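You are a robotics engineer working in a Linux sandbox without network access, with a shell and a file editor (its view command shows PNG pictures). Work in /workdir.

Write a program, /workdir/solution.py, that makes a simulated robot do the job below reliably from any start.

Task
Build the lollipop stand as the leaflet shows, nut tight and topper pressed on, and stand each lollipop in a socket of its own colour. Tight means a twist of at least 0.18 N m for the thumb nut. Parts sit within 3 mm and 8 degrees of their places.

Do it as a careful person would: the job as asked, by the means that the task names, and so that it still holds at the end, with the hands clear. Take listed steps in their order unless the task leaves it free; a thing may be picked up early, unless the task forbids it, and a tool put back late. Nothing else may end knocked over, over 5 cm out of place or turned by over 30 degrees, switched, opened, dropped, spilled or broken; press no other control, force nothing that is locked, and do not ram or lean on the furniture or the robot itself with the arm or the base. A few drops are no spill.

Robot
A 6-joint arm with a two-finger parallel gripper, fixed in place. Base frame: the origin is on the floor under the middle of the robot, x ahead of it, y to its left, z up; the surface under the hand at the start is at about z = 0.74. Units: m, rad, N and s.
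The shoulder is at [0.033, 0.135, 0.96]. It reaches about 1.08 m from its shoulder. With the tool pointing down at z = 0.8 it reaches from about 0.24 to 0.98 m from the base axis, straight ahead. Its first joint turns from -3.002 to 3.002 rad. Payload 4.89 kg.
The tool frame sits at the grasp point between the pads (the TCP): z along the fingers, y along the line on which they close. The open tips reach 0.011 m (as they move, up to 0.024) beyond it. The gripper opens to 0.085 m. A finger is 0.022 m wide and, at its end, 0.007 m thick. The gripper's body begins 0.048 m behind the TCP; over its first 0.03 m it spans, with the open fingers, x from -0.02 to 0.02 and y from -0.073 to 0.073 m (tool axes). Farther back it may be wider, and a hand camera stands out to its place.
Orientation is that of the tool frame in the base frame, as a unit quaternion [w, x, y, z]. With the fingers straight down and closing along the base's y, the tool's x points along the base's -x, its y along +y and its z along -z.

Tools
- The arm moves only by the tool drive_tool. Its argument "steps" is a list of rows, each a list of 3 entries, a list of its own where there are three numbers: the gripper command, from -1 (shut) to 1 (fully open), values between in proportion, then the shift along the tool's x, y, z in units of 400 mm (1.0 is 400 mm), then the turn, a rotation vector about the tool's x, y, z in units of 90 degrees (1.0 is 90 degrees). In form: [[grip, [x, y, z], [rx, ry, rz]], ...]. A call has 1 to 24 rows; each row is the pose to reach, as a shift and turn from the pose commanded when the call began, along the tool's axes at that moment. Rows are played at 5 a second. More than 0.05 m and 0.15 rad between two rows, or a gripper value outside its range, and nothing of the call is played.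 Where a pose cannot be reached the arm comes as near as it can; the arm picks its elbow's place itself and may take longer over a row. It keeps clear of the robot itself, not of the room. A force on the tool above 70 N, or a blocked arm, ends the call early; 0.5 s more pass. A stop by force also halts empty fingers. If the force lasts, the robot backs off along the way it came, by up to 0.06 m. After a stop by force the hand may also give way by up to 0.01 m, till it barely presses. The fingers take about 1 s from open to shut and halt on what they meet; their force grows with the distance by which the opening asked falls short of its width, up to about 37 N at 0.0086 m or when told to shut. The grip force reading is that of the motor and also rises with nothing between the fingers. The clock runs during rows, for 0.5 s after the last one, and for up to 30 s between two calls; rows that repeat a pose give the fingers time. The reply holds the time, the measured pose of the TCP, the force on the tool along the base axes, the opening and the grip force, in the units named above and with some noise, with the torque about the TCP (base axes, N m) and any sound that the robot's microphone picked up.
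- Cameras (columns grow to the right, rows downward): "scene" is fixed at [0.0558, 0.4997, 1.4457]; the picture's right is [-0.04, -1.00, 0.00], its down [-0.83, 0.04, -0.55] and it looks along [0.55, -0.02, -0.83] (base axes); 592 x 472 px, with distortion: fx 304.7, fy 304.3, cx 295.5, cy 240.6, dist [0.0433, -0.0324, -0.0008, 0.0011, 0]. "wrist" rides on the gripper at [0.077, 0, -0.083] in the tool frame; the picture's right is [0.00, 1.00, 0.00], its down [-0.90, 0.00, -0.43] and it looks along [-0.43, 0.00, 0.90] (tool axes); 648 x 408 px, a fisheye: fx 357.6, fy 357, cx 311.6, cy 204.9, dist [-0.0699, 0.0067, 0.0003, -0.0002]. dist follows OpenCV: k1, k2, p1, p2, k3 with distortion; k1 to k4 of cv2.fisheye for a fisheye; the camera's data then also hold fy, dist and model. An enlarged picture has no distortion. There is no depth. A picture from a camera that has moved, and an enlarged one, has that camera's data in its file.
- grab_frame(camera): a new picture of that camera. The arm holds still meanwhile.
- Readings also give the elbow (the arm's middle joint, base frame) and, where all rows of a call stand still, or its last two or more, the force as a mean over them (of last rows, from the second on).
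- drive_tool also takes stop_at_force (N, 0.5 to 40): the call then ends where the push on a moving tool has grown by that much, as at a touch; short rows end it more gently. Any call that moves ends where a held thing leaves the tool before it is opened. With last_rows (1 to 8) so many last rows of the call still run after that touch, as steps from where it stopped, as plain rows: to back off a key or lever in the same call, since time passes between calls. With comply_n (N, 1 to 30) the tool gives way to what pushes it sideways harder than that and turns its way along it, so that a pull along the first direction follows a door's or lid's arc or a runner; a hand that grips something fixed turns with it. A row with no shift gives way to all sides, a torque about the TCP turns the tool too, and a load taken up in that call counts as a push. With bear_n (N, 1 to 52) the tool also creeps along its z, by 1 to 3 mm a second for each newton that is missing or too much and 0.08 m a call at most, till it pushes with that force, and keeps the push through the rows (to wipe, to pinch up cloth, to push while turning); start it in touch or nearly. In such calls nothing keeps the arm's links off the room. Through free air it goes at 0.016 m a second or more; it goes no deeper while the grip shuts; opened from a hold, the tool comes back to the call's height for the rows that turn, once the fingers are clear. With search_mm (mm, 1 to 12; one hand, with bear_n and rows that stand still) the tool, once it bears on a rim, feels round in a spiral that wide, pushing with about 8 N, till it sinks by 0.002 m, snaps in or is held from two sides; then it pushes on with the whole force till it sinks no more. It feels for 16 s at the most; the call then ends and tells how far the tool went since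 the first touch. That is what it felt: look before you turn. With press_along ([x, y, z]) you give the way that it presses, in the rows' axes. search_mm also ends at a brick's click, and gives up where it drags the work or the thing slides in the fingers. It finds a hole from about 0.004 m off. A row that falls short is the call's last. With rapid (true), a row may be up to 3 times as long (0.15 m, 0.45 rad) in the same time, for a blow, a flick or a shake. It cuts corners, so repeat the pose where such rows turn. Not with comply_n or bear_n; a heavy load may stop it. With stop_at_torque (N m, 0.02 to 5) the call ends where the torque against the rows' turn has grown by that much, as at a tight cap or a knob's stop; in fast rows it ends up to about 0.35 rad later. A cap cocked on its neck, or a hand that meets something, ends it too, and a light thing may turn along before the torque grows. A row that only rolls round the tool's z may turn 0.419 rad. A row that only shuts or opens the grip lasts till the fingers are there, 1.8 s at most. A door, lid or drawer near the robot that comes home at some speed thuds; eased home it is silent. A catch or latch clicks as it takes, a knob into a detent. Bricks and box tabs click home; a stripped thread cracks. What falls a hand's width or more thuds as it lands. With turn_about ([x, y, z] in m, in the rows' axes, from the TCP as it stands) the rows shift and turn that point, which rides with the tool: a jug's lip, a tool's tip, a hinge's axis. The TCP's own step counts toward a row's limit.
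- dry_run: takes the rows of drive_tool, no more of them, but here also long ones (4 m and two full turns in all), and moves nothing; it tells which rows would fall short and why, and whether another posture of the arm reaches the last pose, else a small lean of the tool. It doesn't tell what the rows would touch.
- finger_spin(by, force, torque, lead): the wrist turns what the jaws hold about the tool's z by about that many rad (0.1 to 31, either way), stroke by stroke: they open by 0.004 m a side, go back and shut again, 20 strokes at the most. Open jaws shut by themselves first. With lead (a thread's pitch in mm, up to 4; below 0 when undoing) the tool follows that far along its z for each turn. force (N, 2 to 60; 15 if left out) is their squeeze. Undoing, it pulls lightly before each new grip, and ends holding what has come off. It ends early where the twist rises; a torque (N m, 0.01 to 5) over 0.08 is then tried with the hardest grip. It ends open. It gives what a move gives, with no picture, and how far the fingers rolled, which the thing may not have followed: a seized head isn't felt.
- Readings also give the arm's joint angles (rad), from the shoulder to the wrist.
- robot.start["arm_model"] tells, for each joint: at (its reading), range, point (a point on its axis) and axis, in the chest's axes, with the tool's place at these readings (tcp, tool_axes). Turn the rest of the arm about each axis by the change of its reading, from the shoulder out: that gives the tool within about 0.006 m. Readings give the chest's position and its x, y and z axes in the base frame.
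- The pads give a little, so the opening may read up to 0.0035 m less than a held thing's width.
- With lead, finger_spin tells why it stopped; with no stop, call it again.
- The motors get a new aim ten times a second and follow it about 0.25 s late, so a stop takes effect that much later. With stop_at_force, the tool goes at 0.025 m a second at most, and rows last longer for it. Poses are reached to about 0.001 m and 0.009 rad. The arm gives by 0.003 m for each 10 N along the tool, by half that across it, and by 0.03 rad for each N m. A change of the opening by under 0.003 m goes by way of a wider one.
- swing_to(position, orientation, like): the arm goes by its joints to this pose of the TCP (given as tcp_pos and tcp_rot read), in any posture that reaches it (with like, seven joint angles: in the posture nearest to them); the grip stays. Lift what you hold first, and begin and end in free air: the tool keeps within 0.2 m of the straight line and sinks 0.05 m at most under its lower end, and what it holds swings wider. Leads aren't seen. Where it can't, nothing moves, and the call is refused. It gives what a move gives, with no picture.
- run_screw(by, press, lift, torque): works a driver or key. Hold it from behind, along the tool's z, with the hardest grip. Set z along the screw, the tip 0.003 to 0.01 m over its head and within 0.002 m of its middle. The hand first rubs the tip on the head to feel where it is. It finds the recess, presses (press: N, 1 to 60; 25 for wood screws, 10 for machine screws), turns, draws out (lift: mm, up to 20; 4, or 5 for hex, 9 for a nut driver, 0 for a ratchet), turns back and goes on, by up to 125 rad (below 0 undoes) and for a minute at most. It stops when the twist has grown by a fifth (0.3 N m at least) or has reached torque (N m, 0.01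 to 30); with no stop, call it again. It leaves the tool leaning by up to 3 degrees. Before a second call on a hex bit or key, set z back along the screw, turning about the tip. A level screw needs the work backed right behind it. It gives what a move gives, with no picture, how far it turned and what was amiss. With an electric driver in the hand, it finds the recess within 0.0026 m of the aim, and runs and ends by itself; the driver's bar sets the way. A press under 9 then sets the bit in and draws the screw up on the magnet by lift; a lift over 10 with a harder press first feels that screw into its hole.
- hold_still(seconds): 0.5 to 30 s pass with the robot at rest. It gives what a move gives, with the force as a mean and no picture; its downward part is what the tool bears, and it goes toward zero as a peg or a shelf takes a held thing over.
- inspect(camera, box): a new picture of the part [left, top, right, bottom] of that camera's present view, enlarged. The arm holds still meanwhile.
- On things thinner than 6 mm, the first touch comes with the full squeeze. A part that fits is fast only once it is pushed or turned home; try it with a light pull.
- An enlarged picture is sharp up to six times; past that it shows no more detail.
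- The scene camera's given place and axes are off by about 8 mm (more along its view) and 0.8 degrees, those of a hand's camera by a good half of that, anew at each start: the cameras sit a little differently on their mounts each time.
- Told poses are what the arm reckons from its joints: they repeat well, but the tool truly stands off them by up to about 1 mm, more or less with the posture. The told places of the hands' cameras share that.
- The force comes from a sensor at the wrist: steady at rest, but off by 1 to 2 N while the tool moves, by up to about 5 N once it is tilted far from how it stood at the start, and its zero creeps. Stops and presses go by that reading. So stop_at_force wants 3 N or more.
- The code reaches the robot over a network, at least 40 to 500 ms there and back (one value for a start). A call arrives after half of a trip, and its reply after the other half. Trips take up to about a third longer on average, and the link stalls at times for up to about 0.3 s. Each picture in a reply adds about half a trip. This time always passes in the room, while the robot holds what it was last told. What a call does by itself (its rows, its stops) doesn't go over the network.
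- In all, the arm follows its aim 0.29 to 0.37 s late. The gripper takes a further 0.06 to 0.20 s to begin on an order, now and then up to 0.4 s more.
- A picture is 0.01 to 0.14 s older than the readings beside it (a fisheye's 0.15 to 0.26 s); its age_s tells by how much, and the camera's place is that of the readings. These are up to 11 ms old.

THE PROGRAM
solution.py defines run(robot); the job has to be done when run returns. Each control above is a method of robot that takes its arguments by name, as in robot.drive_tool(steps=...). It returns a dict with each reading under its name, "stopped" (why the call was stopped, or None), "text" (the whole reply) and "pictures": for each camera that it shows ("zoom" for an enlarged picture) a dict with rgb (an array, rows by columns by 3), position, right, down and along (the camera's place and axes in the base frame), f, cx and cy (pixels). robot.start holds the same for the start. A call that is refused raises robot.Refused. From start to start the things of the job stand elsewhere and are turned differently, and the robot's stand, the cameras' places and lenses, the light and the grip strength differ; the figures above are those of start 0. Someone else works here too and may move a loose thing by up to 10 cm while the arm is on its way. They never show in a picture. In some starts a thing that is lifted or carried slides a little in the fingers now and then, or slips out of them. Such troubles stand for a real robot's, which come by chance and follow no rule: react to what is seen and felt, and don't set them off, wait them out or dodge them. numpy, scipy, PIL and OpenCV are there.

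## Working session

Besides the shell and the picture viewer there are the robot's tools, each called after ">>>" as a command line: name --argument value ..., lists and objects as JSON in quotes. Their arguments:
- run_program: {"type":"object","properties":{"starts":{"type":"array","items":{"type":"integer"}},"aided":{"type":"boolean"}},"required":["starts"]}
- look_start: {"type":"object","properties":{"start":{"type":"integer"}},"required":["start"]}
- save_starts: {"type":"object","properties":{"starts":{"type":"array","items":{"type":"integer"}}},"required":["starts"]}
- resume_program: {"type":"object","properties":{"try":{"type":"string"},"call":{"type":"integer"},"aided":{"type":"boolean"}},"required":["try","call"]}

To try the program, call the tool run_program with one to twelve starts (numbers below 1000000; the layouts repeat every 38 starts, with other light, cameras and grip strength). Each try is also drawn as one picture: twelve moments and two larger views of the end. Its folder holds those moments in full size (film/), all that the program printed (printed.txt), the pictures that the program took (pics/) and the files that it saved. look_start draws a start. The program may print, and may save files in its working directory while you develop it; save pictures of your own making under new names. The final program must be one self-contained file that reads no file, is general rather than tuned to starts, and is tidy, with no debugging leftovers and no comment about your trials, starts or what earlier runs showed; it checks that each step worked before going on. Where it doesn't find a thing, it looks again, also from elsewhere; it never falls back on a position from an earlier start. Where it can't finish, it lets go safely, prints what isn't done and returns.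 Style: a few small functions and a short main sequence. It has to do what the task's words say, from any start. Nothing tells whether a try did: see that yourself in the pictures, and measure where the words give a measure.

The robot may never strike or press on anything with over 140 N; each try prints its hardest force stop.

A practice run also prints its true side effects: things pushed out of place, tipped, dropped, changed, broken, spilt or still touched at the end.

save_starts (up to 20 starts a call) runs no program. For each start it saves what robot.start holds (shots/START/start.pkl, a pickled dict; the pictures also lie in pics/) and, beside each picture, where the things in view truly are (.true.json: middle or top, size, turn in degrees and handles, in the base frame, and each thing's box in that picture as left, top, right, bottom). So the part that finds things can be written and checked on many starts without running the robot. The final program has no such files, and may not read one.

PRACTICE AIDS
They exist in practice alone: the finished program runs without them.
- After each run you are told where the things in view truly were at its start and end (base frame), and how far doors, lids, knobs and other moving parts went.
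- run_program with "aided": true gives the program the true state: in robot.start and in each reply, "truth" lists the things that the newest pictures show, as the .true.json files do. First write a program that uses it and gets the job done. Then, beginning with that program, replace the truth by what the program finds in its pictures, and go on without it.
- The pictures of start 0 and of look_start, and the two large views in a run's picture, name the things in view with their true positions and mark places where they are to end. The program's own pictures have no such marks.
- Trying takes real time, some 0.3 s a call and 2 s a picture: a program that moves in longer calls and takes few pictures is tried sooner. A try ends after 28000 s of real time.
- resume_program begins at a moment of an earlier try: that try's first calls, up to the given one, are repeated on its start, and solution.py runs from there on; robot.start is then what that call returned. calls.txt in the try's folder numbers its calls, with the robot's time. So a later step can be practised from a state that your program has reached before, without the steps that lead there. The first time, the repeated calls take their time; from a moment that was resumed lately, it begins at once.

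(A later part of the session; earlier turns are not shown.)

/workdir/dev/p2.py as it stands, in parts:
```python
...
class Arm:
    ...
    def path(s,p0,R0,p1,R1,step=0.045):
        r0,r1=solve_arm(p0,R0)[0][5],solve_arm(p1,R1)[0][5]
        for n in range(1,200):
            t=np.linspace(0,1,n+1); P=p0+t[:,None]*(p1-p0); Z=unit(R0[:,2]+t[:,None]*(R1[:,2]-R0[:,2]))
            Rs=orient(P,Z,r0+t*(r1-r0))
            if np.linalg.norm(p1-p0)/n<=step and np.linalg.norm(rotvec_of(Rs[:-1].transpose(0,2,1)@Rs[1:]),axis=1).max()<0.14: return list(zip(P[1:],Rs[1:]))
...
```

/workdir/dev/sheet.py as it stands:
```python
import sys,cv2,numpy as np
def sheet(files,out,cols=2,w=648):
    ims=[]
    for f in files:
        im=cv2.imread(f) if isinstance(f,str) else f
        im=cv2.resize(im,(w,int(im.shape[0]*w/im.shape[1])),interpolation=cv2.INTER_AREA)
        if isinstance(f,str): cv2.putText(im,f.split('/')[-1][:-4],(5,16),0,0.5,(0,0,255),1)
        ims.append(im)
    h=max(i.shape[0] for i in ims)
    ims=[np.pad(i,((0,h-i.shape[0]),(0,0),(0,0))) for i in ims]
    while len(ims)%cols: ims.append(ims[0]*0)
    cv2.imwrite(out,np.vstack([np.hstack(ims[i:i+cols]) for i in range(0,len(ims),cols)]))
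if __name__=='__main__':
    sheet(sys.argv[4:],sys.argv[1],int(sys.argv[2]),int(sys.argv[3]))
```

>>> run_program --starts '[0,1,2,3,9,15,19,27,29,31,33,35]' --aided true

```text
start 0: the program ran to its end; ended at 36 s after 25 calls; force stops 0; side effects: none; picture: runs/006_start0/film.png
truly, at the start (base frame, m): stand foot middle [0.552, 0.481, 0.837], turned -45.0 degrees; large tier middle [0.368, 0.63, 0.755], turned -41.0 degrees; small tier middle [0.584, 0.728, 0.755], turned -150.0 degrees; short sleeve middle [0.547, 0.86, 0.751], turned -29.0 degrees; long sleeve middle [0.41, 0.459, 0.77], turned -109.0 degrees; collar middle [0.242, 0.865, 0.744], turned -55.0 degrees; lollipop middle [0.788, 0.197, 0.752], turned 20.0 degrees; lollipop middle [0.67, 0.635, 0.748], turned 159.0 degrees; lollipop middle [0.72, 0.489, 0.748], turned -179.0 degrees; lollipop middle [0.895, 0.355, 0.748], turned 33.0 degrees; lollipop middle [0.436, 0.389, 0.748], turned -56.0 degrees; lollipop middle [0.696, 0.405, 0.752], turned -119.0 degrees; lollipop middle [0.658, 0.439, 0.748], turned 131.0 degrees; lollipop middle [0.633, 0.557, 0.748], turned 173.0 degrees; lollipop middle [0.78, 0.351, 0.752], turned 174.0 degrees; lollipop middle [0.502, 0.332, 0.748], turned 4.0 degrees
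truly, at the end (base frame, m): stand foot middle [0.552, 0.481, 0.837], turned -45.0 degrees; large tier middle [0.368, 0.63, 0.755], turned -41.0 degrees; small tier middle [0.584, 0.728, 0.755], turned -150.0 degrees; short sleeve middle [0.547, 0.86, 0.751], turned -29.0 degrees; long sleeve middle [0.41, 0.459, 0.77], turned -109.0 degrees; collar middle [0.242, 0.865, 0.744], turned -55.0 degrees; lollipop middle [0.788, 0.197, 0.752], turned 20.0 degrees; lollipop middle [0.67, 0.635, 0.748], turned 159.0 degrees; lollipop middle [0.72, 0.489, 0.748], turned -179.0 degrees; lollipop middle [0.895, 0.355, 0.748], turned 33.0 degrees; lollipop middle [0.436, 0.389, 0.748], turned -56.0 degrees; lollipop middle [0.696, 0.405, 0.752], turned -119.0 degrees; lollipop middle [0.658, 0.439, 0.748], turned 131.0 degrees; lollipop middle [0.633, 0.557, 0.748], turned 173.0 degrees; lollipop middle [0.78, 0.351, 0.752], turned 174.0 degrees; lollipop middle [0.502, 0.332, 0.748], turned 4.0 degrees
{'drive_tool': (11, 39.6), 'inspect': (14, 51.8)} clock 34.7

start 1: the program ran to its end; ended at 46 s after 25 calls; force stops 0; side effects: none; picture: runs/006_start1/film.png
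truly, at the start (base frame, m): stand foot middle [0.453, 0.401, 0.837], turned 125.0 degrees; large tier middle [0.301, 0.565, 0.755], turned 17.0 degrees; small tier middle [0.618, 0.821, 0.755], turned 8.0 degrees; short sleeve middle [0.137, 0.658, 0.751], turned 99.0 degrees; long sleeve middle [0.227, 0.875, 0.77], turned 177.0 degrees; collar middle [0.166, 0.856, 0.744], turned 34.0 degrees; lollipop middle [0.806, 0.402, 0.748], turned -123.0 degrees; lollipop middle [0.495, 0.625, 0.748], turned 100.0 degrees; lollipop middle [0.728, 0.378, 0.756], turned -174.0 degrees; lollipop middle [0.752, 0.509, 0.748], turned 11.0 degrees; lollipop middle [0.863, 0.372, 0.748], turned -166.0 degrees; lollipop middle [0.609, 0.23, 0.748], turned 2.0 degrees; lollipop middle [0.536, 0.292, 0.748], turned -94.0 degrees; lollipop middle [0.59, 0.543, 0.748], turned 134.0 degrees; lollipop middle [0.612, 0.467, 0.748], turned -10.0 degrees; lollipop middle [0.737, 0.213, 0.754], turned 124.0 degrees
truly, at the end (base frame, m): stand foot middle [0.453, 0.401, 0.837], turned 125.0 degrees; large tier middle [0.301, 0.565, 0.755], turned 17.0 degrees; small tier middle [0.618, 0.821, 0.755], turned 8.0 degrees; short sleeve middle [0.137, 0.658, 0.751], turned 99.0 degrees; long sleeve middle [0.227, 0.875, 0.77], turned 177.0 degrees; collar middle [0.166, 0.856, 0.744], turned 34.0 degrees; lollipop middle [0.806, 0.402, 0.748], turned -123.0 degrees; lollipop middle [0.495, 0.625, 0.748], turned 100.0 degrees; lollipop middle [0.728, 0.378, 0.756], turned -174.0 degrees; lollipop middle [0.752, 0.509, 0.748], turned 11.0 degrees; lollipop middle [0.863, 0.372, 0.748], turned -166.0 degrees; lollipop middle [0.609, 0.23, 0.748], turned 2.0 degrees; lollipop middle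 [0.536, 0.292, 0.748], turned -94.0 degrees; lollipop middle [0.59, 0.543, 0.748], turned 134.0 degrees; lollipop middle [0.612, 0.467, 0.748], turned -10.0 degrees; lollipop middle [0.737, 0.213, 0.754], turned 124.0 degrees
{'drive_tool': (11, 44.6), 'inspect': (14, 53.0)} clock 43.7

start 2: the program ran to its end; ended at 33 s after 25 calls; force stops 0; side effects: none; picture: runs/006_start2/film.png
truly, at the start (base frame, m): stand foot middle [0.449, 0.306, 0.837], turned 63.0 degrees; large tier middle [0.249, 0.492, 0.755], turned -72.0 degrees; small tier middle [0.431, 0.654, 0.755], turned 158.0 degrees; short sleeve middle [0.078, 0.553, 0.751], turned 127.0 degrees; long sleeve middle [0.175, 0.756, 0.753], turned 45.0 degrees; collar middle [0.507, 0.574, 0.744], turned 155.0 degrees; lollipop middle [0.633, 0.078, 0.748], turned -72.0 degrees; lollipop middle [0.638, 0.341, 0.752], turned 121.0 degrees; lollipop middle [0.475, 0.146, 0.748], turned -34.0 degrees; lollipop middle [0.595, 0.237, 0.756], turned -56.0 degrees; lollipop middle [0.603, 0.626, 0.748], turned 12.0 degrees; lollipop middle [0.723, 0.203, 0.756], turned -51.0 degrees; lollipop middle [0.739, 0.287, 0.752], turned 134.0 degrees; lollipop middle [0.571, 0.416, 0.748], turned 40.0 degrees; lollipop middle [0.514, 0.488, 0.748], turned 167.0 degrees; lollipop middle [0.823, 0.124, 0.748], turned -162.0 degrees
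truly, at the end (base frame, m): stand foot middle [0.449, 0.306, 0.837], turned 63.0 degrees; large tier middle [0.249, 0.492, 0.755], turned -72.0 degrees; small tier middle [0.431, 0.654, 0.755], turned 158.0 degrees; short sleeve middle [0.078, 0.553, 0.751], turned 127.0 degrees; long sleeve middle [0.175, 0.756, 0.753], turned 45.0 degrees; collar middle [0.507, 0.574, 0.744], turned 155.0 degrees; lollipop middle [0.633, 0.078, 0.748], turned -72.0 degrees; lollipop middle [0.638, 0.341, 0.752], turned 121.0 degrees; lollipop middle [0.475, 0.146, 0.748], turned -34.0 degrees; lollipop middle [0.595, 0.237, 0.756], turned -56.0 degrees; lollipop middle [0.603, 0.626, 0.748], turned 12.0 degrees; lollipop middle [0.723, 0.203, 0.756], turned -51.0 degrees; lollipop middle [0.739, 0.287, 0.752], turned 134.0 degrees; lollipop middle [0.571, 0.416, 0.748], turned 40.0 degrees; lollipop middle [0.514, 0.488, 0.748], turned 167.0 degrees; lollipop middle [0.823, 0.124, 0.748], turned -162.0 degrees
{'drive_tool': (11, 31.6), 'inspect': (14, 47.2)} clock 32.4

start 3: the program ran to its end; ended at 35 s after 25 calls; force stops 0; side effects: none; picture: runs/006_start3/film.png
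truly, at the start (base frame, m): stand foot middle [0.564, 0.511, 0.837], turned -48.0 degrees; large tier middle [0.364, 0.625, 0.755], turned -83.0 degrees; small tier middle [0.607, 0.695, 0.755], turned 156.0 degrees; short sleeve middle [0.171, 0.703, 0.751], turned 168.0 degrees; long sleeve middle [0.489, 0.897, 0.753], turned 78.0 degrees; collar middle [0.137, 0.652, 0.744], turned -143.0 degrees; lollipop middle [0.798, 0.465, 0.748], turned -172.0 degrees; lollipop middle [0.567, 0.326, 0.748], turned -137.0 degrees; lollipop middle [0.548, 0.193, 0.748], turned 52.0 degrees; lollipop middle [0.827, 0.33, 0.756], turned -119.0 degrees; lollipop middle [0.716, 0.605, 0.748], turned 0.0 degrees; lollipop middle [0.726, 0.154, 0.748], turned 90.0 degrees; lollipop middle [0.926, 0.241, 0.748], turned 109.0 degrees; lollipop middle [0.641, 0.416, 0.748], turned 109.0 degrees; lollipop middle [0.634, 0.247, 0.748], turned 160.0 degrees; lollipop middle [0.869, 0.419, 0.748], turned 31.0 degrees
truly, at the end (base frame, m): stand foot middle [0.564, 0.511, 0.837], turned -48.0 degrees; large tier middle [0.364, 0.625, 0.755], turned -83.0 degrees; small tier middle [0.607, 0.695, 0.755], turned 156.0 degrees; short sleeve middle [0.171, 0.703, 0.751], turned 168.0 degrees; long sleeve middle [0.489, 0.897, 0.753], turned 78.0 degrees; collar middle [0.137, 0.652, 0.744], turned -143.0 degrees; lollipop middle [0.798, 0.465, 0.748], turned -172.0 degrees; lollipop middle [0.567, 0.326, 0.748], turned -137.0 degrees; lollipop middle [0.548, 0.193, 0.748], turned 52.0 degrees; lollipop middle [0.827, 0.33, 0.756], turned -119.0 degrees; lollipop middle [0.716, 0.605, 0.748], turned 0.0 degrees; lollipop middle [0.726, 0.154, 0.748], turned 90.0 degrees; lollipop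 middle [0.926, 0.241, 0.748], turned 109.0 degrees; lollipop middle [0.641, 0.416, 0.748], turned 109.0 degrees; lollipop middle [0.634, 0.247, 0.748], turned 160.0 degrees; lollipop middle [0.869, 0.419, 0.748], turned 31.0 degrees
{'drive_tool': (11, 34.7), 'inspect': (14, 53.1)} clock 34.3

start 9: the program ran to its end; ended at 36 s after 25 calls; force stops 0; side effects: none; picture: runs/006_start9/film.png
truly, at the start (base frame, m): stand foot middle [0.482, 0.554, 0.837], turned -130.0 degrees; large tier middle [0.135, 0.517, 0.755], turned -132.0 degrees; small tier middle [0.43, 0.809, 0.755], turned 67.0 degrees; short sleeve middle [0.094, 0.711, 0.755], turned -125.0 degrees; long sleeve middle [0.0, 0.699, 0.77], turned -33.0 degrees; collar middle [-0.011, 0.641, 0.744], turned 150.0 degrees; lollipop middle [0.554, 0.133, 0.748], turned 42.0 degrees; lollipop middle [0.444, 0.369, 0.748], turned 40.0 degrees; lollipop middle [0.596, 0.397, 0.753], turned -25.0 degrees; lollipop middle [0.522, 0.233, 0.752], turned -60.0 degrees; lollipop middle [0.673, 0.428, 0.748], turned 44.0 degrees; lollipop middle [0.664, 0.154, 0.752], turned 32.0 degrees; lollipop middle [0.509, 0.405, 0.748], turned 133.0 degrees; lollipop middle [0.342, 0.343, 0.748], turned 82.0 degrees; lollipop middle [0.827, 0.211, 0.748], turned 5.0 degrees; lollipop middle [0.305, 0.241, 0.748], turned -10.0 degrees
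truly, at the end (base frame, m): stand foot middle [0.482, 0.554, 0.837], turned -130.0 degrees; large tier middle [0.135, 0.517, 0.755], turned -132.0 degrees; small tier middle [0.43, 0.809, 0.755], turned 67.0 degrees; short sleeve middle [0.094, 0.711, 0.755], turned -125.0 degrees; long sleeve middle [0.0, 0.699, 0.77], turned -33.0 degrees; collar middle [-0.011, 0.641, 0.744], turned 150.0 degrees; lollipop middle [0.554, 0.133, 0.748], turned 42.0 degrees; lollipop middle [0.444, 0.369, 0.748], turned 40.0 degrees; lollipop middle [0.596, 0.397, 0.753], turned -25.0 degrees; lollipop middle [0.522, 0.233, 0.752], turned -60.0 degrees; lollipop middle [0.673, 0.428, 0.748], turned 44.0 degrees; lollipop middle [0.664, 0.154, 0.752], turned 32.0 degrees; lollipop middle [0.509, 0.405, 0.748], turned 133.0 degrees; lollipop middle [0.342, 0.343, 0.748], turned 82.0 degrees; lollipop middle [0.827, 0.211, 0.748], turned 5.0 degrees; lollipop middle [0.305, 0.241, 0.748], turned -10.0 degrees
{'drive_tool': (11, 47.0), 'inspect': (14, 50.4)} clock 34.9

start 15: the program ran to its end; ended at 39 s after 25 calls; force stops 0; side effects: none; picture: runs/006_start15/film.png
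truly, at the start (base frame, m): stand foot middle [0.68, -0.4, 0.837], turned -90.0 degrees; large tier middle [0.441, -0.289, 0.755], turned 18.0 degrees; small tier middle [0.986, -0.277, 0.755], turned 42.0 degrees; short sleeve middle [0.771, -0.127, 0.751], turned 66.0 degrees; long sleeve middle [0.919, 0.024, 0.77], turned 111.0 degrees; collar middle [0.751, -0.184, 0.744], turned 18.0 degrees; lollipop middle [0.709, -0.729, 0.756], turned -103.0 degrees; lollipop middle [0.594, -0.535, 0.748], turned 101.0 degrees; lollipop middle [0.535, -0.465, 0.748], turned 92.0 degrees; lollipop middle [0.514, -0.669, 0.748], turned -147.0 degrees; lollipop middle [0.828, -0.513, 0.748], turned -6.0 degrees; lollipop middle [0.686, -0.646, 0.756], turned 130.0 degrees; lollipop middle [0.848, -0.399, 0.748], turned -121.0 degrees; lollipop middle [0.556, -0.827, 0.748], turned -40.0 degrees; lollipop middle [0.809, -0.281, 0.748], turned -33.0 degrees; lollipop middle [0.769, -0.547, 0.748], turned 37.0 degrees
truly, at the end (base frame, m): stand foot middle [0.68, -0.4, 0.837], turned -90.0 degrees; large tier middle [0.441, -0.289, 0.755], turned 18.0 degrees; small tier middle [0.986, -0.277, 0.755], turned 42.0 degrees; short sleeve middle [0.771, -0.127, 0.751], turned 66.0 degrees; long sleeve middle [0.919, 0.024, 0.77], turned 111.0 degrees; collar middle [0.751, -0.184, 0.744], turned 18.0 degrees; lollipop middle [0.709, -0.729, 0.756], turned -103.0 degrees; lollipop middle [0.594, -0.535, 0.748], turned 101.0 degrees; lollipop middle [0.535, -0.465, 0.748], turned 92.0 degrees; lollipop middle [0.514, -0.669, 0.748], turned -147.0 degrees; lollipop middle [0.828, -0.513, 0.748], turned -6.0 degrees; lollipop middle [0.686, -0.646, 0.756], turned 130.0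 degrees; lollipop middle [0.848, -0.399, 0.748], turned -121.0 degrees; lollipop middle [0.556, -0.827, 0.748], turned -40.0 degrees; lollipop middle [0.809, -0.281, 0.748], turned -33.0 degrees; lollipop middle [0.769, -0.547, 0.748], turned 37.0 degrees
{'drive_tool': (11, 41.4), 'inspect': (14, 51.8)} clock 37.2

start 19: the program ran to its end; ended at 36 s after 25 calls; force stops 0; side effects: none; picture: runs/006_start19/film.png
truly, at the start (base frame, m): stand foot middle [0.739, -0.104, 0.837], turned 18.0 degrees; large tier middle [0.491, 0.073, 0.755], turned 0.0 degrees; small tier middle [0.783, 0.085, 0.755], turned -108.0 degrees; short sleeve middle [0.632, 0.334, 0.751], turned 1.0 degrees; long sleeve middle [0.509, 0.196, 0.77], turned 104.0 degrees; collar middle [0.365, 0.183, 0.744], turned 114.0 degrees; lollipop middle [0.619, -0.359, 0.756], turned 86.0 degrees; lollipop middle [0.384, -0.398, 0.748], turned -100.0 degrees; lollipop middle [0.577, -0.527, 0.753], turned 166.0 degrees; lollipop middle [0.676, -0.236, 0.748], turned 91.0 degrees; lollipop middle [0.52, -0.204, 0.748], turned -44.0 degrees; lollipop middle [0.744, -0.479, 0.749], turned -20.0 degrees; lollipop middle [0.452, -0.335, 0.748], turned -102.0 degrees; lollipop middle [0.624, -0.343, 0.761], turned -33.0 degrees; lollipop middle [0.474, -0.484, 0.748], turned -3.0 degrees; lollipop middle [0.77, -0.331, 0.748], turned -103.0 degrees
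truly, at the end (base frame, m): stand foot middle [0.739, -0.104, 0.837], turned 18.0 degrees; large tier middle [0.491, 0.073, 0.755], turned 0.0 degrees; small tier middle [0.783, 0.085, 0.755], turned -108.0 degrees; short sleeve middle [0.632, 0.334, 0.751], turned 1.0 degrees; long sleeve middle [0.509, 0.196, 0.77], turned 104.0 degrees; collar middle [0.365, 0.183, 0.744], turned 114.0 degrees; lollipop middle [0.619, -0.359, 0.756], turned 86.0 degrees; lollipop middle [0.384, -0.398, 0.748], turned -100.0 degrees; lollipop middle [0.577, -0.527, 0.753], turned 166.0 degrees; lollipop middle [0.676, -0.236, 0.748], turned 91.0 degrees; lollipop middle [0.52, -0.204, 0.748], turned -44.0 degrees; lollipop middle [0.744, -0.479, 0.749], turned -20.0 degrees; lollipop middle [0.452, -0.335, 0.748], turned -102.0 degrees; lollipop middle [0.624, -0.343, 0.761], turned -33.0 degrees; lollipop middle [0.474, -0.484, 0.748], turned -3.0 degrees; lollipop middle [0.77, -0.331, 0.748], turned -103.0 degrees
{'drive_tool': (11, 32.9), 'inspect': (14, 35.3)} clock 35.1

start 27: the program crashed; ended at 29 s after 23 calls; force stops 0; side effects: none; picture: runs/006_start27/film.png
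truly, at the start (base frame, m): stand foot middle [0.294, 0.361, 0.837], turned -144.0 degrees; large tier middle [0.083, 0.462, 0.755], turned -180.0 degrees; small tier middle [0.488, 0.715, 0.755], turned 73.0 degrees; short sleeve middle [0.301, 0.945, 0.751], turned 173.0 degrees; long sleeve middle [0.274, 0.637, 0.77], turned 18.0 degrees; collar middle [-0.047, 0.673, 0.744], turned 46.0 degrees; lollipop middle [0.415, 0.292, 0.748], turned 2.0 degrees; lollipop middle [0.515, 0.504, 0.748], turned -95.0 degrees; lollipop middle [0.775, 0.228, 0.748], turned -176.0 degrees; lollipop middle [0.609, 0.373, 0.752], turned 115.0 degrees; lollipop middle [0.409, 0.584, 0.748], turned -20.0 degrees; lollipop middle [0.398, 0.433, 0.748], turned -121.0 degrees; lollipop middle [0.334, 0.151, 0.748], turned 108.0 degrees; lollipop middle [0.719, 0.153, 0.748], turned -59.0 degrees; lollipop middle [0.616, 0.254, 0.756], turned -95.0 degrees; lollipop middle [0.667, 0.442, 0.748], turned -102.0 degrees
truly, at the end (base frame, m): stand foot middle [0.294, 0.361, 0.837], turned -144.0 degrees; large tier middle [0.083, 0.462, 0.755], turned -180.0 degrees; small tier middle [0.488, 0.715, 0.755], turned 73.0 degrees; short sleeve middle [0.301, 0.945, 0.751], turned 173.0 degrees; long sleeve middle [0.274, 0.637, 0.77], turned 18.0 degrees; collar middle [-0.047, 0.673, 0.744], turned 46.0 degrees; lollipop middle [0.415, 0.292, 0.748], turned 2.0 degrees; lollipop middle [0.515, 0.504, 0.748], turned -95.0 degrees; lollipop middle [0.775, 0.228, 0.748], turned -176.0 degrees; lollipop middle [0.609, 0.373, 0.752], turned 115.0 degrees; lollipop middle [0.409, 0.584, 0.748], turned -20.0 degrees; lollipop middle [0.398, 0.433, 0.748], turned -121.0 degrees; lollipop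 middle [0.334, 0.151, 0.748], turned 108.0 degrees; lollipop middle [0.719, 0.153, 0.748], turned -59.0 degrees; lollipop middle [0.616, 0.254, 0.756], turned -95.0 degrees; lollipop middle [0.667, 0.442, 0.748], turned -102.0 degrees
Traceback (most recent call last):
  File "solution.py", line 112, in run
    look(a,foot,0.085,'foot')
    ~~~~^^^^^^^^^^^^^^^^^^^^^
  File "solution.py", line 94, in look
    return a.shot(box_at(a,P,half),tag)
           ~~~~~~^^^^^^^^^^^^^^^^^^^^^^
  File "solution.py", line 71, in shot
    r=s.call('grab_frame',camera=cam) if box is None else s.call('inspect',camera=cam,box=[int(b) for b in box])
                                                          ~~~~~~^^^^^^^^^^^^^^^^^^^^^^^^^^^^^^^^^^^^^^^^^^^^^^^^
  File "solution.py", line 47, in call
    t=time.time(); r=getattr(s.robot,name)(**kw); s.T.setdefault(name,[]).append(time.time()-t); return r
                     ~~~~~~~~~~~~~~~~~~~~~^^^^^^
Refused: -4 is not a number from 0 to 408

start 29: the program ran to its end; ended at 43 s after 25 calls; force stops 0; side effects: none; picture: runs/006_start29/film.png
truly, at the start (base frame, m): stand foot middle [0.548, 0.5, 0.837], turned -72.0 degrees; large tier middle [0.371, 0.618, 0.755], turned -43.0 degrees; small tier middle [0.485, 0.825, 0.755], turned -116.0 degrees; short sleeve middle [0.182, 0.896, 0.751], turned 146.0 degrees; long sleeve middle [0.346, 0.785, 0.77], turned -75.0 degrees; collar middle [0.279, 0.891, 0.749], turned 62.0 degrees; lollipop middle [0.647, 0.176, 0.748], turned 20.0 degrees; lollipop middle [0.95, 0.353, 0.748], turned -40.0 degrees; lollipop middle [0.682, 0.568, 0.748], turned 103.0 degrees; lollipop middle [0.685, 0.223, 0.748], turned 47.0 degrees; lollipop middle [0.873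, 0.343, 0.748], turned 135.0 degrees; lollipop middle [0.667, 0.326, 0.753], turned 81.0 degrees; lollipop middle [0.759, 0.499, 0.752], turned 94.0 degrees; lollipop middle [0.473, 0.394, 0.748], turned -24.0 degrees; lollipop middle [0.738, 0.726, 0.748], turned -80.0 degrees; lollipop middle [0.855, 0.435, 0.748], turned -153.0 degrees
truly, at the end (base frame, m): stand foot middle [0.548, 0.5, 0.837], turned -72.0 degrees; large tier middle [0.371, 0.618, 0.755], turned -43.0 degrees; small tier middle [0.485, 0.825, 0.755], turned -116.0 degrees; short sleeve middle [0.182, 0.896, 0.751], turned 146.0 degrees; long sleeve middle [0.346, 0.785, 0.77], turned -75.0 degrees; collar middle [0.279, 0.891, 0.749], turned 62.0 degrees; lollipop middle [0.647, 0.176, 0.748], turned 20.0 degrees; lollipop middle [0.95, 0.353, 0.748], turned -40.0 degrees; lollipop middle [0.682, 0.568, 0.748], turned 103.0 degrees; lollipop middle [0.685, 0.223, 0.748], turned 47.0 degrees; lollipop middle [0.873, 0.343, 0.748], turned 135.0 degrees; lollipop middle [0.667, 0.326, 0.753], turned 81.0 degrees; lollipop middle [0.759, 0.499, 0.752], turned 94.0 degrees; lollipop middle [0.473, 0.394, 0.748], turned -24.0 degrees; lollipop middle [0.738, 0.726, 0.748], turned -80.0 degrees; lollipop middle [0.855, 0.435, 0.748], turned -153.0 degrees
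{'drive_tool': (11, 33.4), 'inspect': (14, 41.2)} clock 40.9

start 31: the program ran to its end; ended at 33 s after 25 calls; force stops 0; side effects: none; picture: runs/006_start31/film.png
truly, at the start (base frame, m): stand foot middle [0.612, -0.249, 0.837], turned 90.0 degrees; large tier middle [0.403, -0.138, 0.755], turned -12.0 degrees; small tier middle [0.676, -0.056, 0.755], turned 79.0 degrees; short sleeve middle [0.816, 0.158, 0.758], turned 88.0 degrees; long sleeve middle [0.973, 0.009, 0.77], turned -63.0 degrees; collar middle [0.699, 0.08, 0.744], turned 7.0 degrees; lollipop middle [0.465, -0.33, 0.748], turned -85.0 degrees; lollipop middle [0.656, -0.472, 0.756], turned 132.0 degrees; lollipop middle [0.538, -0.686, 0.748], turned -80.0 degrees; lollipop middle [0.722, -0.658, 0.748], turned -16.0 degrees; lollipop middle [0.731, -0.357, 0.748], turned -94.0 degrees; lollipop middle [0.356, -0.463, 0.748], turned 117.0 degrees; lollipop middle [0.467, -0.454, 0.748], turned -40.0 degrees; lollipop middle [0.75, -0.255, 0.748], turned 162.0 degrees; lollipop middle [0.47, -0.603, 0.748], turned -62.0 degrees; lollipop middle [0.631, -0.649, 0.748], turned -103.0 degrees
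truly, at the end (base frame, m): stand foot middle [0.612, -0.249, 0.837], turned 90.0 degrees; large tier middle [0.403, -0.138, 0.755], turned -12.0 degrees; small tier middle [0.676, -0.056, 0.755], turned 79.0 degrees; short sleeve middle [0.816, 0.158, 0.758], turned 88.0 degrees; long sleeve middle [0.973, 0.009, 0.77], turned -63.0 degrees; collar middle [0.699, 0.08, 0.744], turned 7.0 degrees; lollipop middle [0.465, -0.33, 0.748], turned -85.0 degrees; lollipop middle [0.656, -0.472, 0.756], turned 132.0 degrees; lollipop middle [0.538, -0.686, 0.748], turned -80.0 degrees; lollipop middle [0.722, -0.658, 0.748], turned -16.0 degrees; lollipop middle [0.731, -0.357, 0.748], turned -94.0 degrees; lollipop middle [0.356, -0.463, 0.748], turned 117.0 degrees; lollipop middle [0.467, -0.454, 0.748], turned -40.0 degrees; lollipop middle [0.75, -0.255, 0.748], turned 162.0 degrees; lollipop middle [0.47, -0.603, 0.748], turned -62.0 degrees; lollipop middle [0.631, -0.649, 0.748], turned -103.0 degrees
{'drive_tool': (11, 37.1), 'inspect': (14, 49.6)} clock 32.2

start 33: the program ran to its end; ended at 35 s after 25 calls; force stops 0; side effects: none; picture: runs/006_start33/film.png
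truly, at the start (base frame, m): stand foot middle [0.587, 0.445, 0.837], turned -45.0 degrees; large tier middle [0.239, 0.521, 0.755], turned 58.0 degrees; small tier middle [0.524, 0.752, 0.755], turned -12.0 degrees; short sleeve middle [0.425, 0.435, 0.751], turned -15.0 degrees; long sleeve middle [0.679, 0.573, 0.77], turned -146.0 degrees; lollipop middle [0.73, 0.042, 0.748], turned 113.0 degrees; lollipop middle [0.743, 0.524, 0.748], turned -67.0 degrees; lollipop middle [0.769, 0.202, 0.756], turned -154.0 degrees; lollipop middle [0.632, 0.234, 0.748], turned 73.0 degrees; lollipop middle [0.652, 0.302, 0.752], turned -64.0 degrees; lollipop middle [0.728, 0.373, 0.753], turned 14.0 degrees; lollipop middle [0.429, 0.302, 0.748], turned 16.0 degrees; lollipop middle [0.54, 0.276, 0.748], turned -64.0 degrees; lollipop middle [0.574, 0.17, 0.748], turned -137.0 degrees; lollipop middle [0.661, 0.113, 0.748], turned 41.0 degrees; thumb nut middle [0.491, 0.914, 0.747], turned 94.0 degrees
truly, at the end (base frame, m): stand foot middle [0.587, 0.445, 0.837], turned -45.0 degrees; large tier middle [0.239, 0.521, 0.755], turned 58.0 degrees; small tier middle [0.524, 0.752, 0.755], turned -12.0 degrees; short sleeve middle [0.425, 0.435, 0.751], turned -15.0 degrees; long sleeve middle [0.679, 0.573, 0.77], turned -146.0 degrees; collar middle [0.689, 0.636, 0.744], turned 58.0 degrees; lollipop middle [0.73, 0.042, 0.748], turned 113.0 degrees; lollipop middle [0.743, 0.524, 0.748], turned -67.0 degrees; lollipop middle [0.769, 0.202, 0.756], turned -154.0 degrees; lollipop middle [0.632, 0.234, 0.748], turned 73.0 degrees; lollipop middle [0.652, 0.302, 0.752], turned -64.0 degrees; lollipop middle [0.728, 0.373, 0.753], turned 14.0 degrees; lollipop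 middle [0.429, 0.302, 0.748], turned 16.0 degrees; lollipop middle [0.54, 0.276, 0.748], turned -64.0 degrees; lollipop middle [0.574, 0.17, 0.748], turned -137.0 degrees; lollipop middle [0.661, 0.113, 0.748], turned 41.0 degrees
{'drive_tool': (11, 30.1), 'inspect': (14, 36.7)} clock 34.5

start 35: the program ran to its end; ended at 37 s after 25 calls; force stops 0; side effects: none; picture: runs/006_start35/film.png
truly, at the start (base frame, m): stand foot middle [0.445, 0.339, 0.837], turned 149.0 degrees; large tier middle [0.236, 0.485, 0.755], turned -91.0 degrees; small tier middle [0.723, 0.671, 0.755], turned 39.0 degrees; short sleeve middle [0.192, 0.738, 0.755], turned 98.0 degrees; long sleeve middle [0.378, 0.788, 0.753], turned 48.0 degrees; collar middle [0.511, 0.654, 0.744], turned -21.0 degrees; lollipop middle [0.918, 0.244, 0.748], turned -114.0 degrees; lollipop middle [0.653, 0.501, 0.748], turned 17.0 degrees; lollipop middle [0.681, 0.346, 0.756], turned -22.0 degrees; lollipop middle [0.817, 0.39, 0.748], turned 94.0 degrees; lollipop middle [0.616, 0.591, 0.748], turned -22.0 degrees; lollipop middle [0.878, 0.141, 0.748], turned -69.0 degrees; lollipop middle [0.801, 0.298, 0.756], turned -133.0 degrees; lollipop middle [0.623, 0.138, 0.748], turned 99.0 degrees; lollipop middle [0.448, 0.545, 0.748], turned -91.0 degrees; lollipop middle [0.729, 0.265, 0.756], turned 9.0 degrees
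truly, at the end (base frame, m): stand foot middle [0.38, 0.314, 0.837], turned 150.0 degrees; large tier middle [0.236, 0.485, 0.755], turned -91.0 degrees; small tier middle [0.723, 0.671, 0.755], turned 39.0 degrees; short sleeve middle [0.192, 0.738, 0.755], turned 98.0 degrees; long sleeve middle [0.378, 0.788, 0.753], turned 48.0 degrees; collar middle [0.511, 0.654, 0.744], turned -21.0 degrees; lollipop middle [0.918, 0.244, 0.748], turned -114.0 degrees; lollipop middle [0.653, 0.501, 0.748], turned 17.0 degrees; lollipop middle [0.681, 0.346, 0.756], turned -22.0 degrees; lollipop middle [0.817, 0.39, 0.748], turned 94.0 degrees; lollipop middle [0.616, 0.591, 0.748], turned -22.0 degrees; lollipop middle [0.878, 0.141, 0.748], turned -69.0 degrees; lollipop middle [0.801, 0.298, 0.756], turned -133.0 degrees; lollipop middle [0.623, 0.138, 0.748], turned 99.0 degrees; lollipop middle [0.448, 0.545, 0.748], turned -91.0 degrees; lollipop middle [0.729, 0.265, 0.756], turned 9.0 degrees
{'drive_tool': (11, 27.3), 'inspect': (14, 37.5)} clock 36.1
```

```bash
ls /workdir/runs | tail -12 | tr '\n' ' '
```

```text
006_start0 006_start1 006_start15 006_start19 006_start2 006_start27 006_start29 006_start3 006_start31 006_start33 006_start35 006_start9 
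```

```bash
cd /workdir
python3 - <<'EOF'
import sys,pickle; sys.path.insert(0,'dev')
from sheet import sheet
import numpy as np
B=[]
for n in (1,2,3,9,15,19,29,31):
    S=pickle.load(open(f'runs/006_start{n}/shots.pkl','rb'))
    B+=[s['pic']['rgb'][:,:,::-1].copy() for s in S if s['tag']=='leaflet']
sheet(B,'tmp/b.png',4,470)
S=pickle.load(open(f'runs/006_start35/shots.pkl','rb'))
for s in S:
    t=s['truth']; t=t['things'] if isinstance(t,dict) else t
    print(s['tag'],s['p'],[x['centre'] for x in t if x['name']=='stand foot'],s['pic']['f'])
sheet([s['pic']['rgb'][:,:,::-1].copy() for s in S if s['tag'] in('tips','foot','post')][:10],'tmp/a.png',5,300)
EOF
```

```text
survey [0.7473 0.214  1.19  ] [[0.445, 0.339, 0.837]] 398.9
survey [0.5386 0.5369 1.1899] [[0.445, 0.339, 0.837]] 398.9
wide [0.5386 0.5369 1.1899] [[0.445, 0.339, 0.837]] 288.8
survey [0.1946 0.7068 1.1898] [[0.445, 0.339, 0.837]] 398.9
tips [0.1946 0.7068 1.1898] [[0.445, 0.339, 0.837]] 2129.8
foot [0.4367 0.2624 1.0002] [[0.38, 0.314, 0.837]] 1060.2
foot [0.4448 0.3385 0.9791] [[0.38, 0.314, 0.837]] 1071.2
foot [0.5026 0.3898 0.9795] [[0.38, 0.314, 0.837]] 990.7
foot [0.4145 0.3123 0.9801] [[0.38, 0.314, 0.837]] 974.1
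foot [0.4104 0.4329 1.0001] [[0.38, 0.314, 0.837]] 1143.9
foot [0.4147 0.3393 1.0797] [[0.38, 0.314, 0.837]] 1311.4
foot [0.3676 0.34   0.98  ] [[0.38, 0.314, 0.837]] 984.7
post [0.3676 0.34   0.98  ] [[0.38, 0.314, 0.837]] 1857.1
leaflet [0.3676 0.34   0.98  ] [[0.38, 0.314, 0.837]] 821.9
```

View /workdir/tmp/b.png

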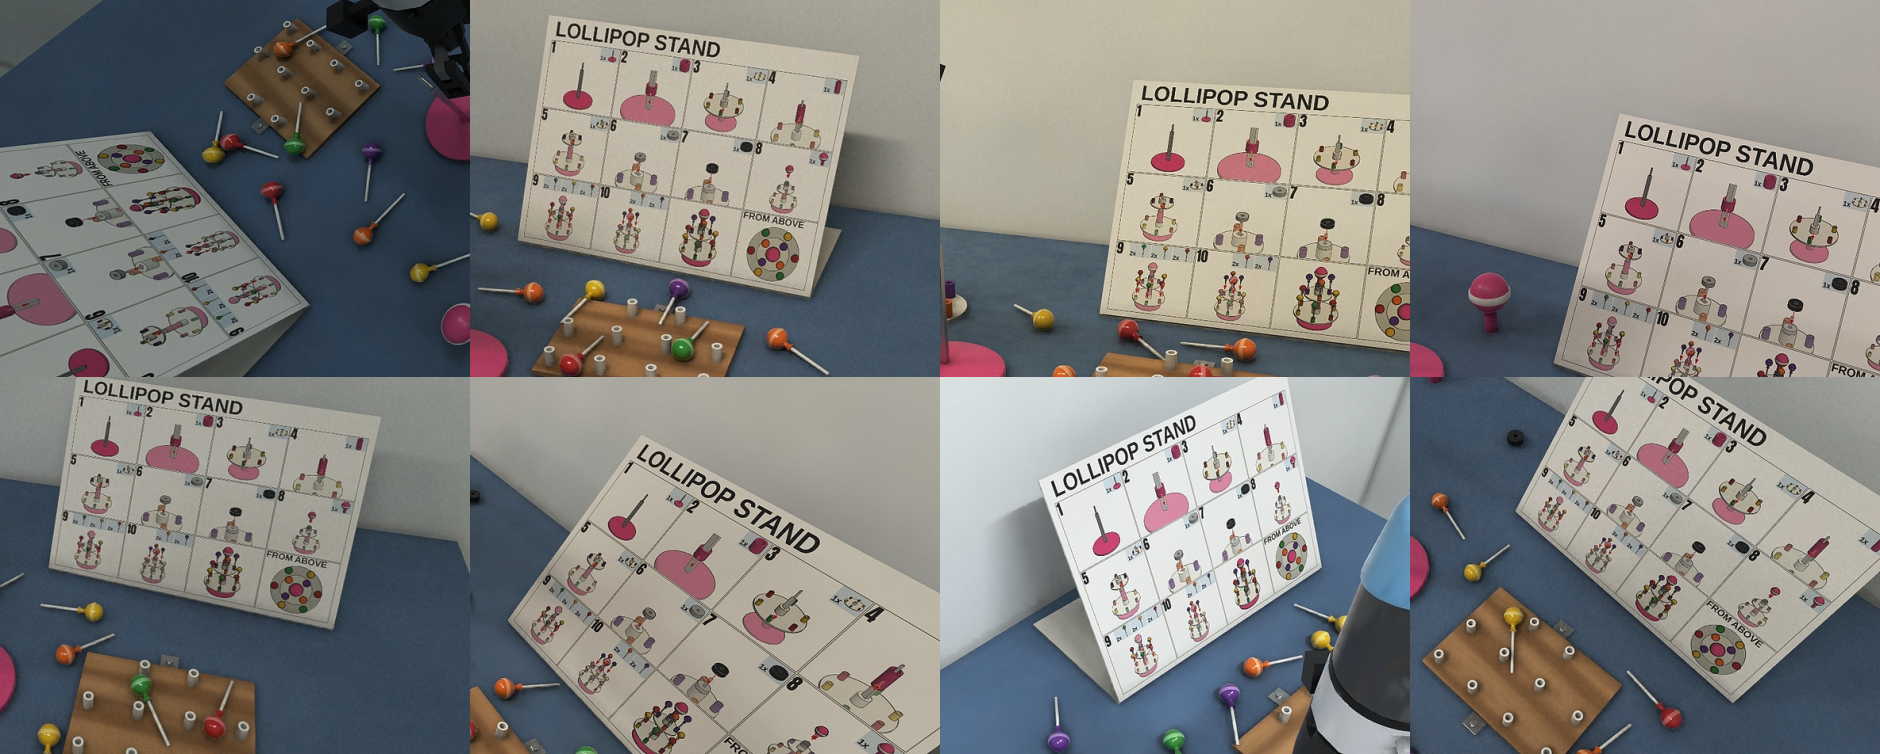

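View /workdir/tmp/a.png

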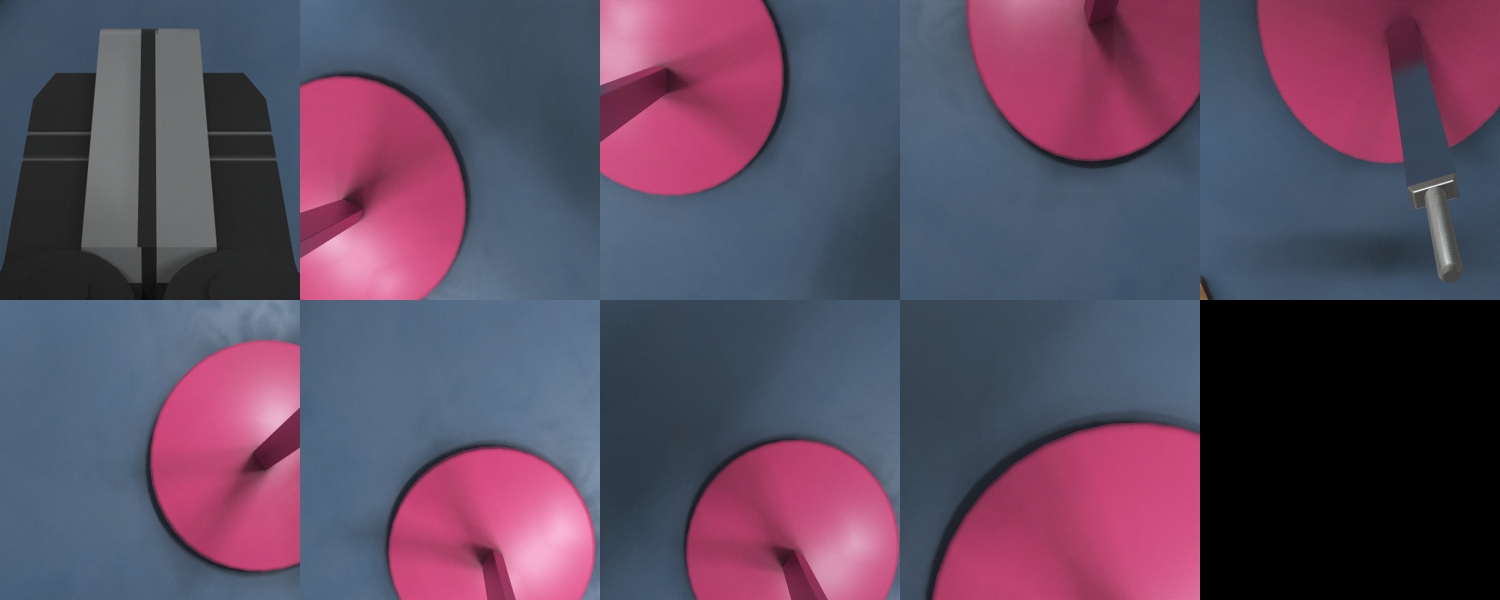

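```bash
cd /workdir; cat > dev/colors.py <<'EOF'
import sys,pickle,numpy as np,cv2
np.set_printoptions(precision=2,suppress=True,linewidth=200)
from scipy.spatial.transform import Rotation
def proj(pic,P):
    d=np.array(P)-pic['position']; z=d@pic['along']; return np.array([pic['f']*(d@pic['right'])/z+pic['cx'],pic['f']*(d@pic['down'])/z+pic['cy']])
import matplotlib; matplotlib.use('Agg')
EOF
python3 -c "import matplotlib; print(matplotlib.__version__)"; python3 - <<'EOF'
import sys,pickle,numpy as np,cv2
sys.path.insert(0,'/workdir/dev')
from sheet import sheet
np.set_printoptions(precision=2,suppress=True,linewidth=200)
ims=[]
for n in (0,1,2,3,9,15,19,29,31,33,35):
    S=pickle.load(open(f'/workdir/runs/006_start{n}/shots.pkl','rb'))
    out=[]; H=np.zeros((400,400))
    for s in S[:4]:
        rgb=cv2.GaussianBlur(s['pic']['rgb'].astype('f'),(0,0),0.8)
        c=rgb/rgb.sum(2,keepdims=True)
        blue=(c[...,2]-c[...,0]>0.06)&(rgb.sum(2)>100)
        t=np.median(rgb[blue],0)
        wh=(rgb.min(2)>1.3*t[2]*0.8)&(np.ptp(c,axis=2)<0.1)&~blue
        w=np.median(rgb[wh],0)
        out+= [t,t/t[1],w/w[1]] if s['tag']=='wide' else [t]
        if s['tag']!='wide':
            q=rgb/t*np.array([75,98,122]); q=q[:500]; c=q/q.sum(2,keepdims=True); ok=q.sum(2)>110
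            a=(c[...,0]-c[...,1])[ok]; b=((c[...,0]+c[...,1])/2-c[...,2])[ok]
            H+=np.histogram2d(b,a,400,[[-.3,.6],[-.4,.7]])[0]
    print(n,*out)
    B,A=np.mgrid[-.3:.6:400j,-.4:.7:400j]; bl=(1-2*B)/3; rr=(1-bl)/2+A/2; gg=(1-bl)/2-A/2
    col=np.clip(np.dstack([bl,gg,rr]),0,1); col/=col.max(2,keepdims=True)
    im=(col*np.clip(np.log1p(H)/2.5,0,1)[...,None]*255).astype('uint8')
    for v in np.arange(-.4,.7,.2): im[:,int((v+.4)/1.1*400)]=70
    for v in np.arange(-.2,.6,.2): im[int((v+.3)/.9*400)]=70
    ims.append(im)
sheet(ims[:8],'/workdir/tmp/a.png',4,400)
EOF
```

```text
0 [ 91.4  109.54 123.8 ] [ 95.05 113.06 127.11] [100.5  120.39 136.1 ] [0.83 1.   1.13] [1.04 1.   0.91] [ 92.33 111.44 126.65]
1 [ 63.57  82.1  100.88] [ 70.54  90.08 109.89] [ 68.67  88.81 108.73] [0.77 1.   1.22] [0.98 1.   0.95] [ 64.39  83.77 103.15]
2 [69.35 82.21 93.38] [65.83 78.18 89.53] [65.4  78.5  90.46] [0.83 1.   1.15] [1.05 1.   0.91] [61.04 73.   84.14]
3 [ 82.47 101.32 112.12] [ 94.89 115.66 127.44] [ 87.35 107.51 119.1 ] [0.81 1.   1.11] [1.02 1.   0.88] [ 85.62 105.94 117.94]
9 [ 70.51  85.35 105.23] [58.55 72.45 90.5 ] [ 74.02  89.89 110.75] [0.82 1.   1.23] [1.02 1.   0.97] [ 68.74  85.26 106.54]
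15 [61.29 76.11 93.72] [63.51 77.68 95.41] [ 66.87  81.82 100.34] [0.82 1.   1.23] [1.02 1.   0.96] [ 71.89  87.56 106.9 ]
19 [63.31 74.42 86.95] [65.33 76.92 90.48] [ 74.57  87.34 102.09] [0.85 1.   1.17] [1.05 1.   0.93] [63.91 76.53 90.58]
29 [ 82.55 106.22 132.58] [ 89.13 112.63 139.62] [ 85.38 109.59 137.11] [0.78 1.   1.25] [0.98 1.   0.98] [ 86.46 112.02 140.4 ]
31 [68.15 82.88 99.53] [ 69.26  83.39 100.76] [65.24 79.3  95.69] [0.82 1.   1.21] [1.   1.   0.96] [ 72.08  87.52 105.87]
33 [71.42 84.5  98.62] [ 76.03  89.94 104.91] [ 77.54  91.94 107.45] [0.84 1.   1.17] [1.05 1.   0.93] [ 86.62 103.72 122.29]
35 [ 80.09 102.32 127.51] [ 71.24  90.87 113.25] [ 76.58  98.07 122.69] [0.78 1.   1.25] [1.   1.   0.97] [ 69.63  88.95 110.96]Traceback (most recent call last):
  File "<string>", line 1, in <module>
    import matplotlib; print(matplotlib.__version__)
    ^^^^^^^^^^^^^^^^^
ModuleNotFoundError: No module named 'matplotlib'
```

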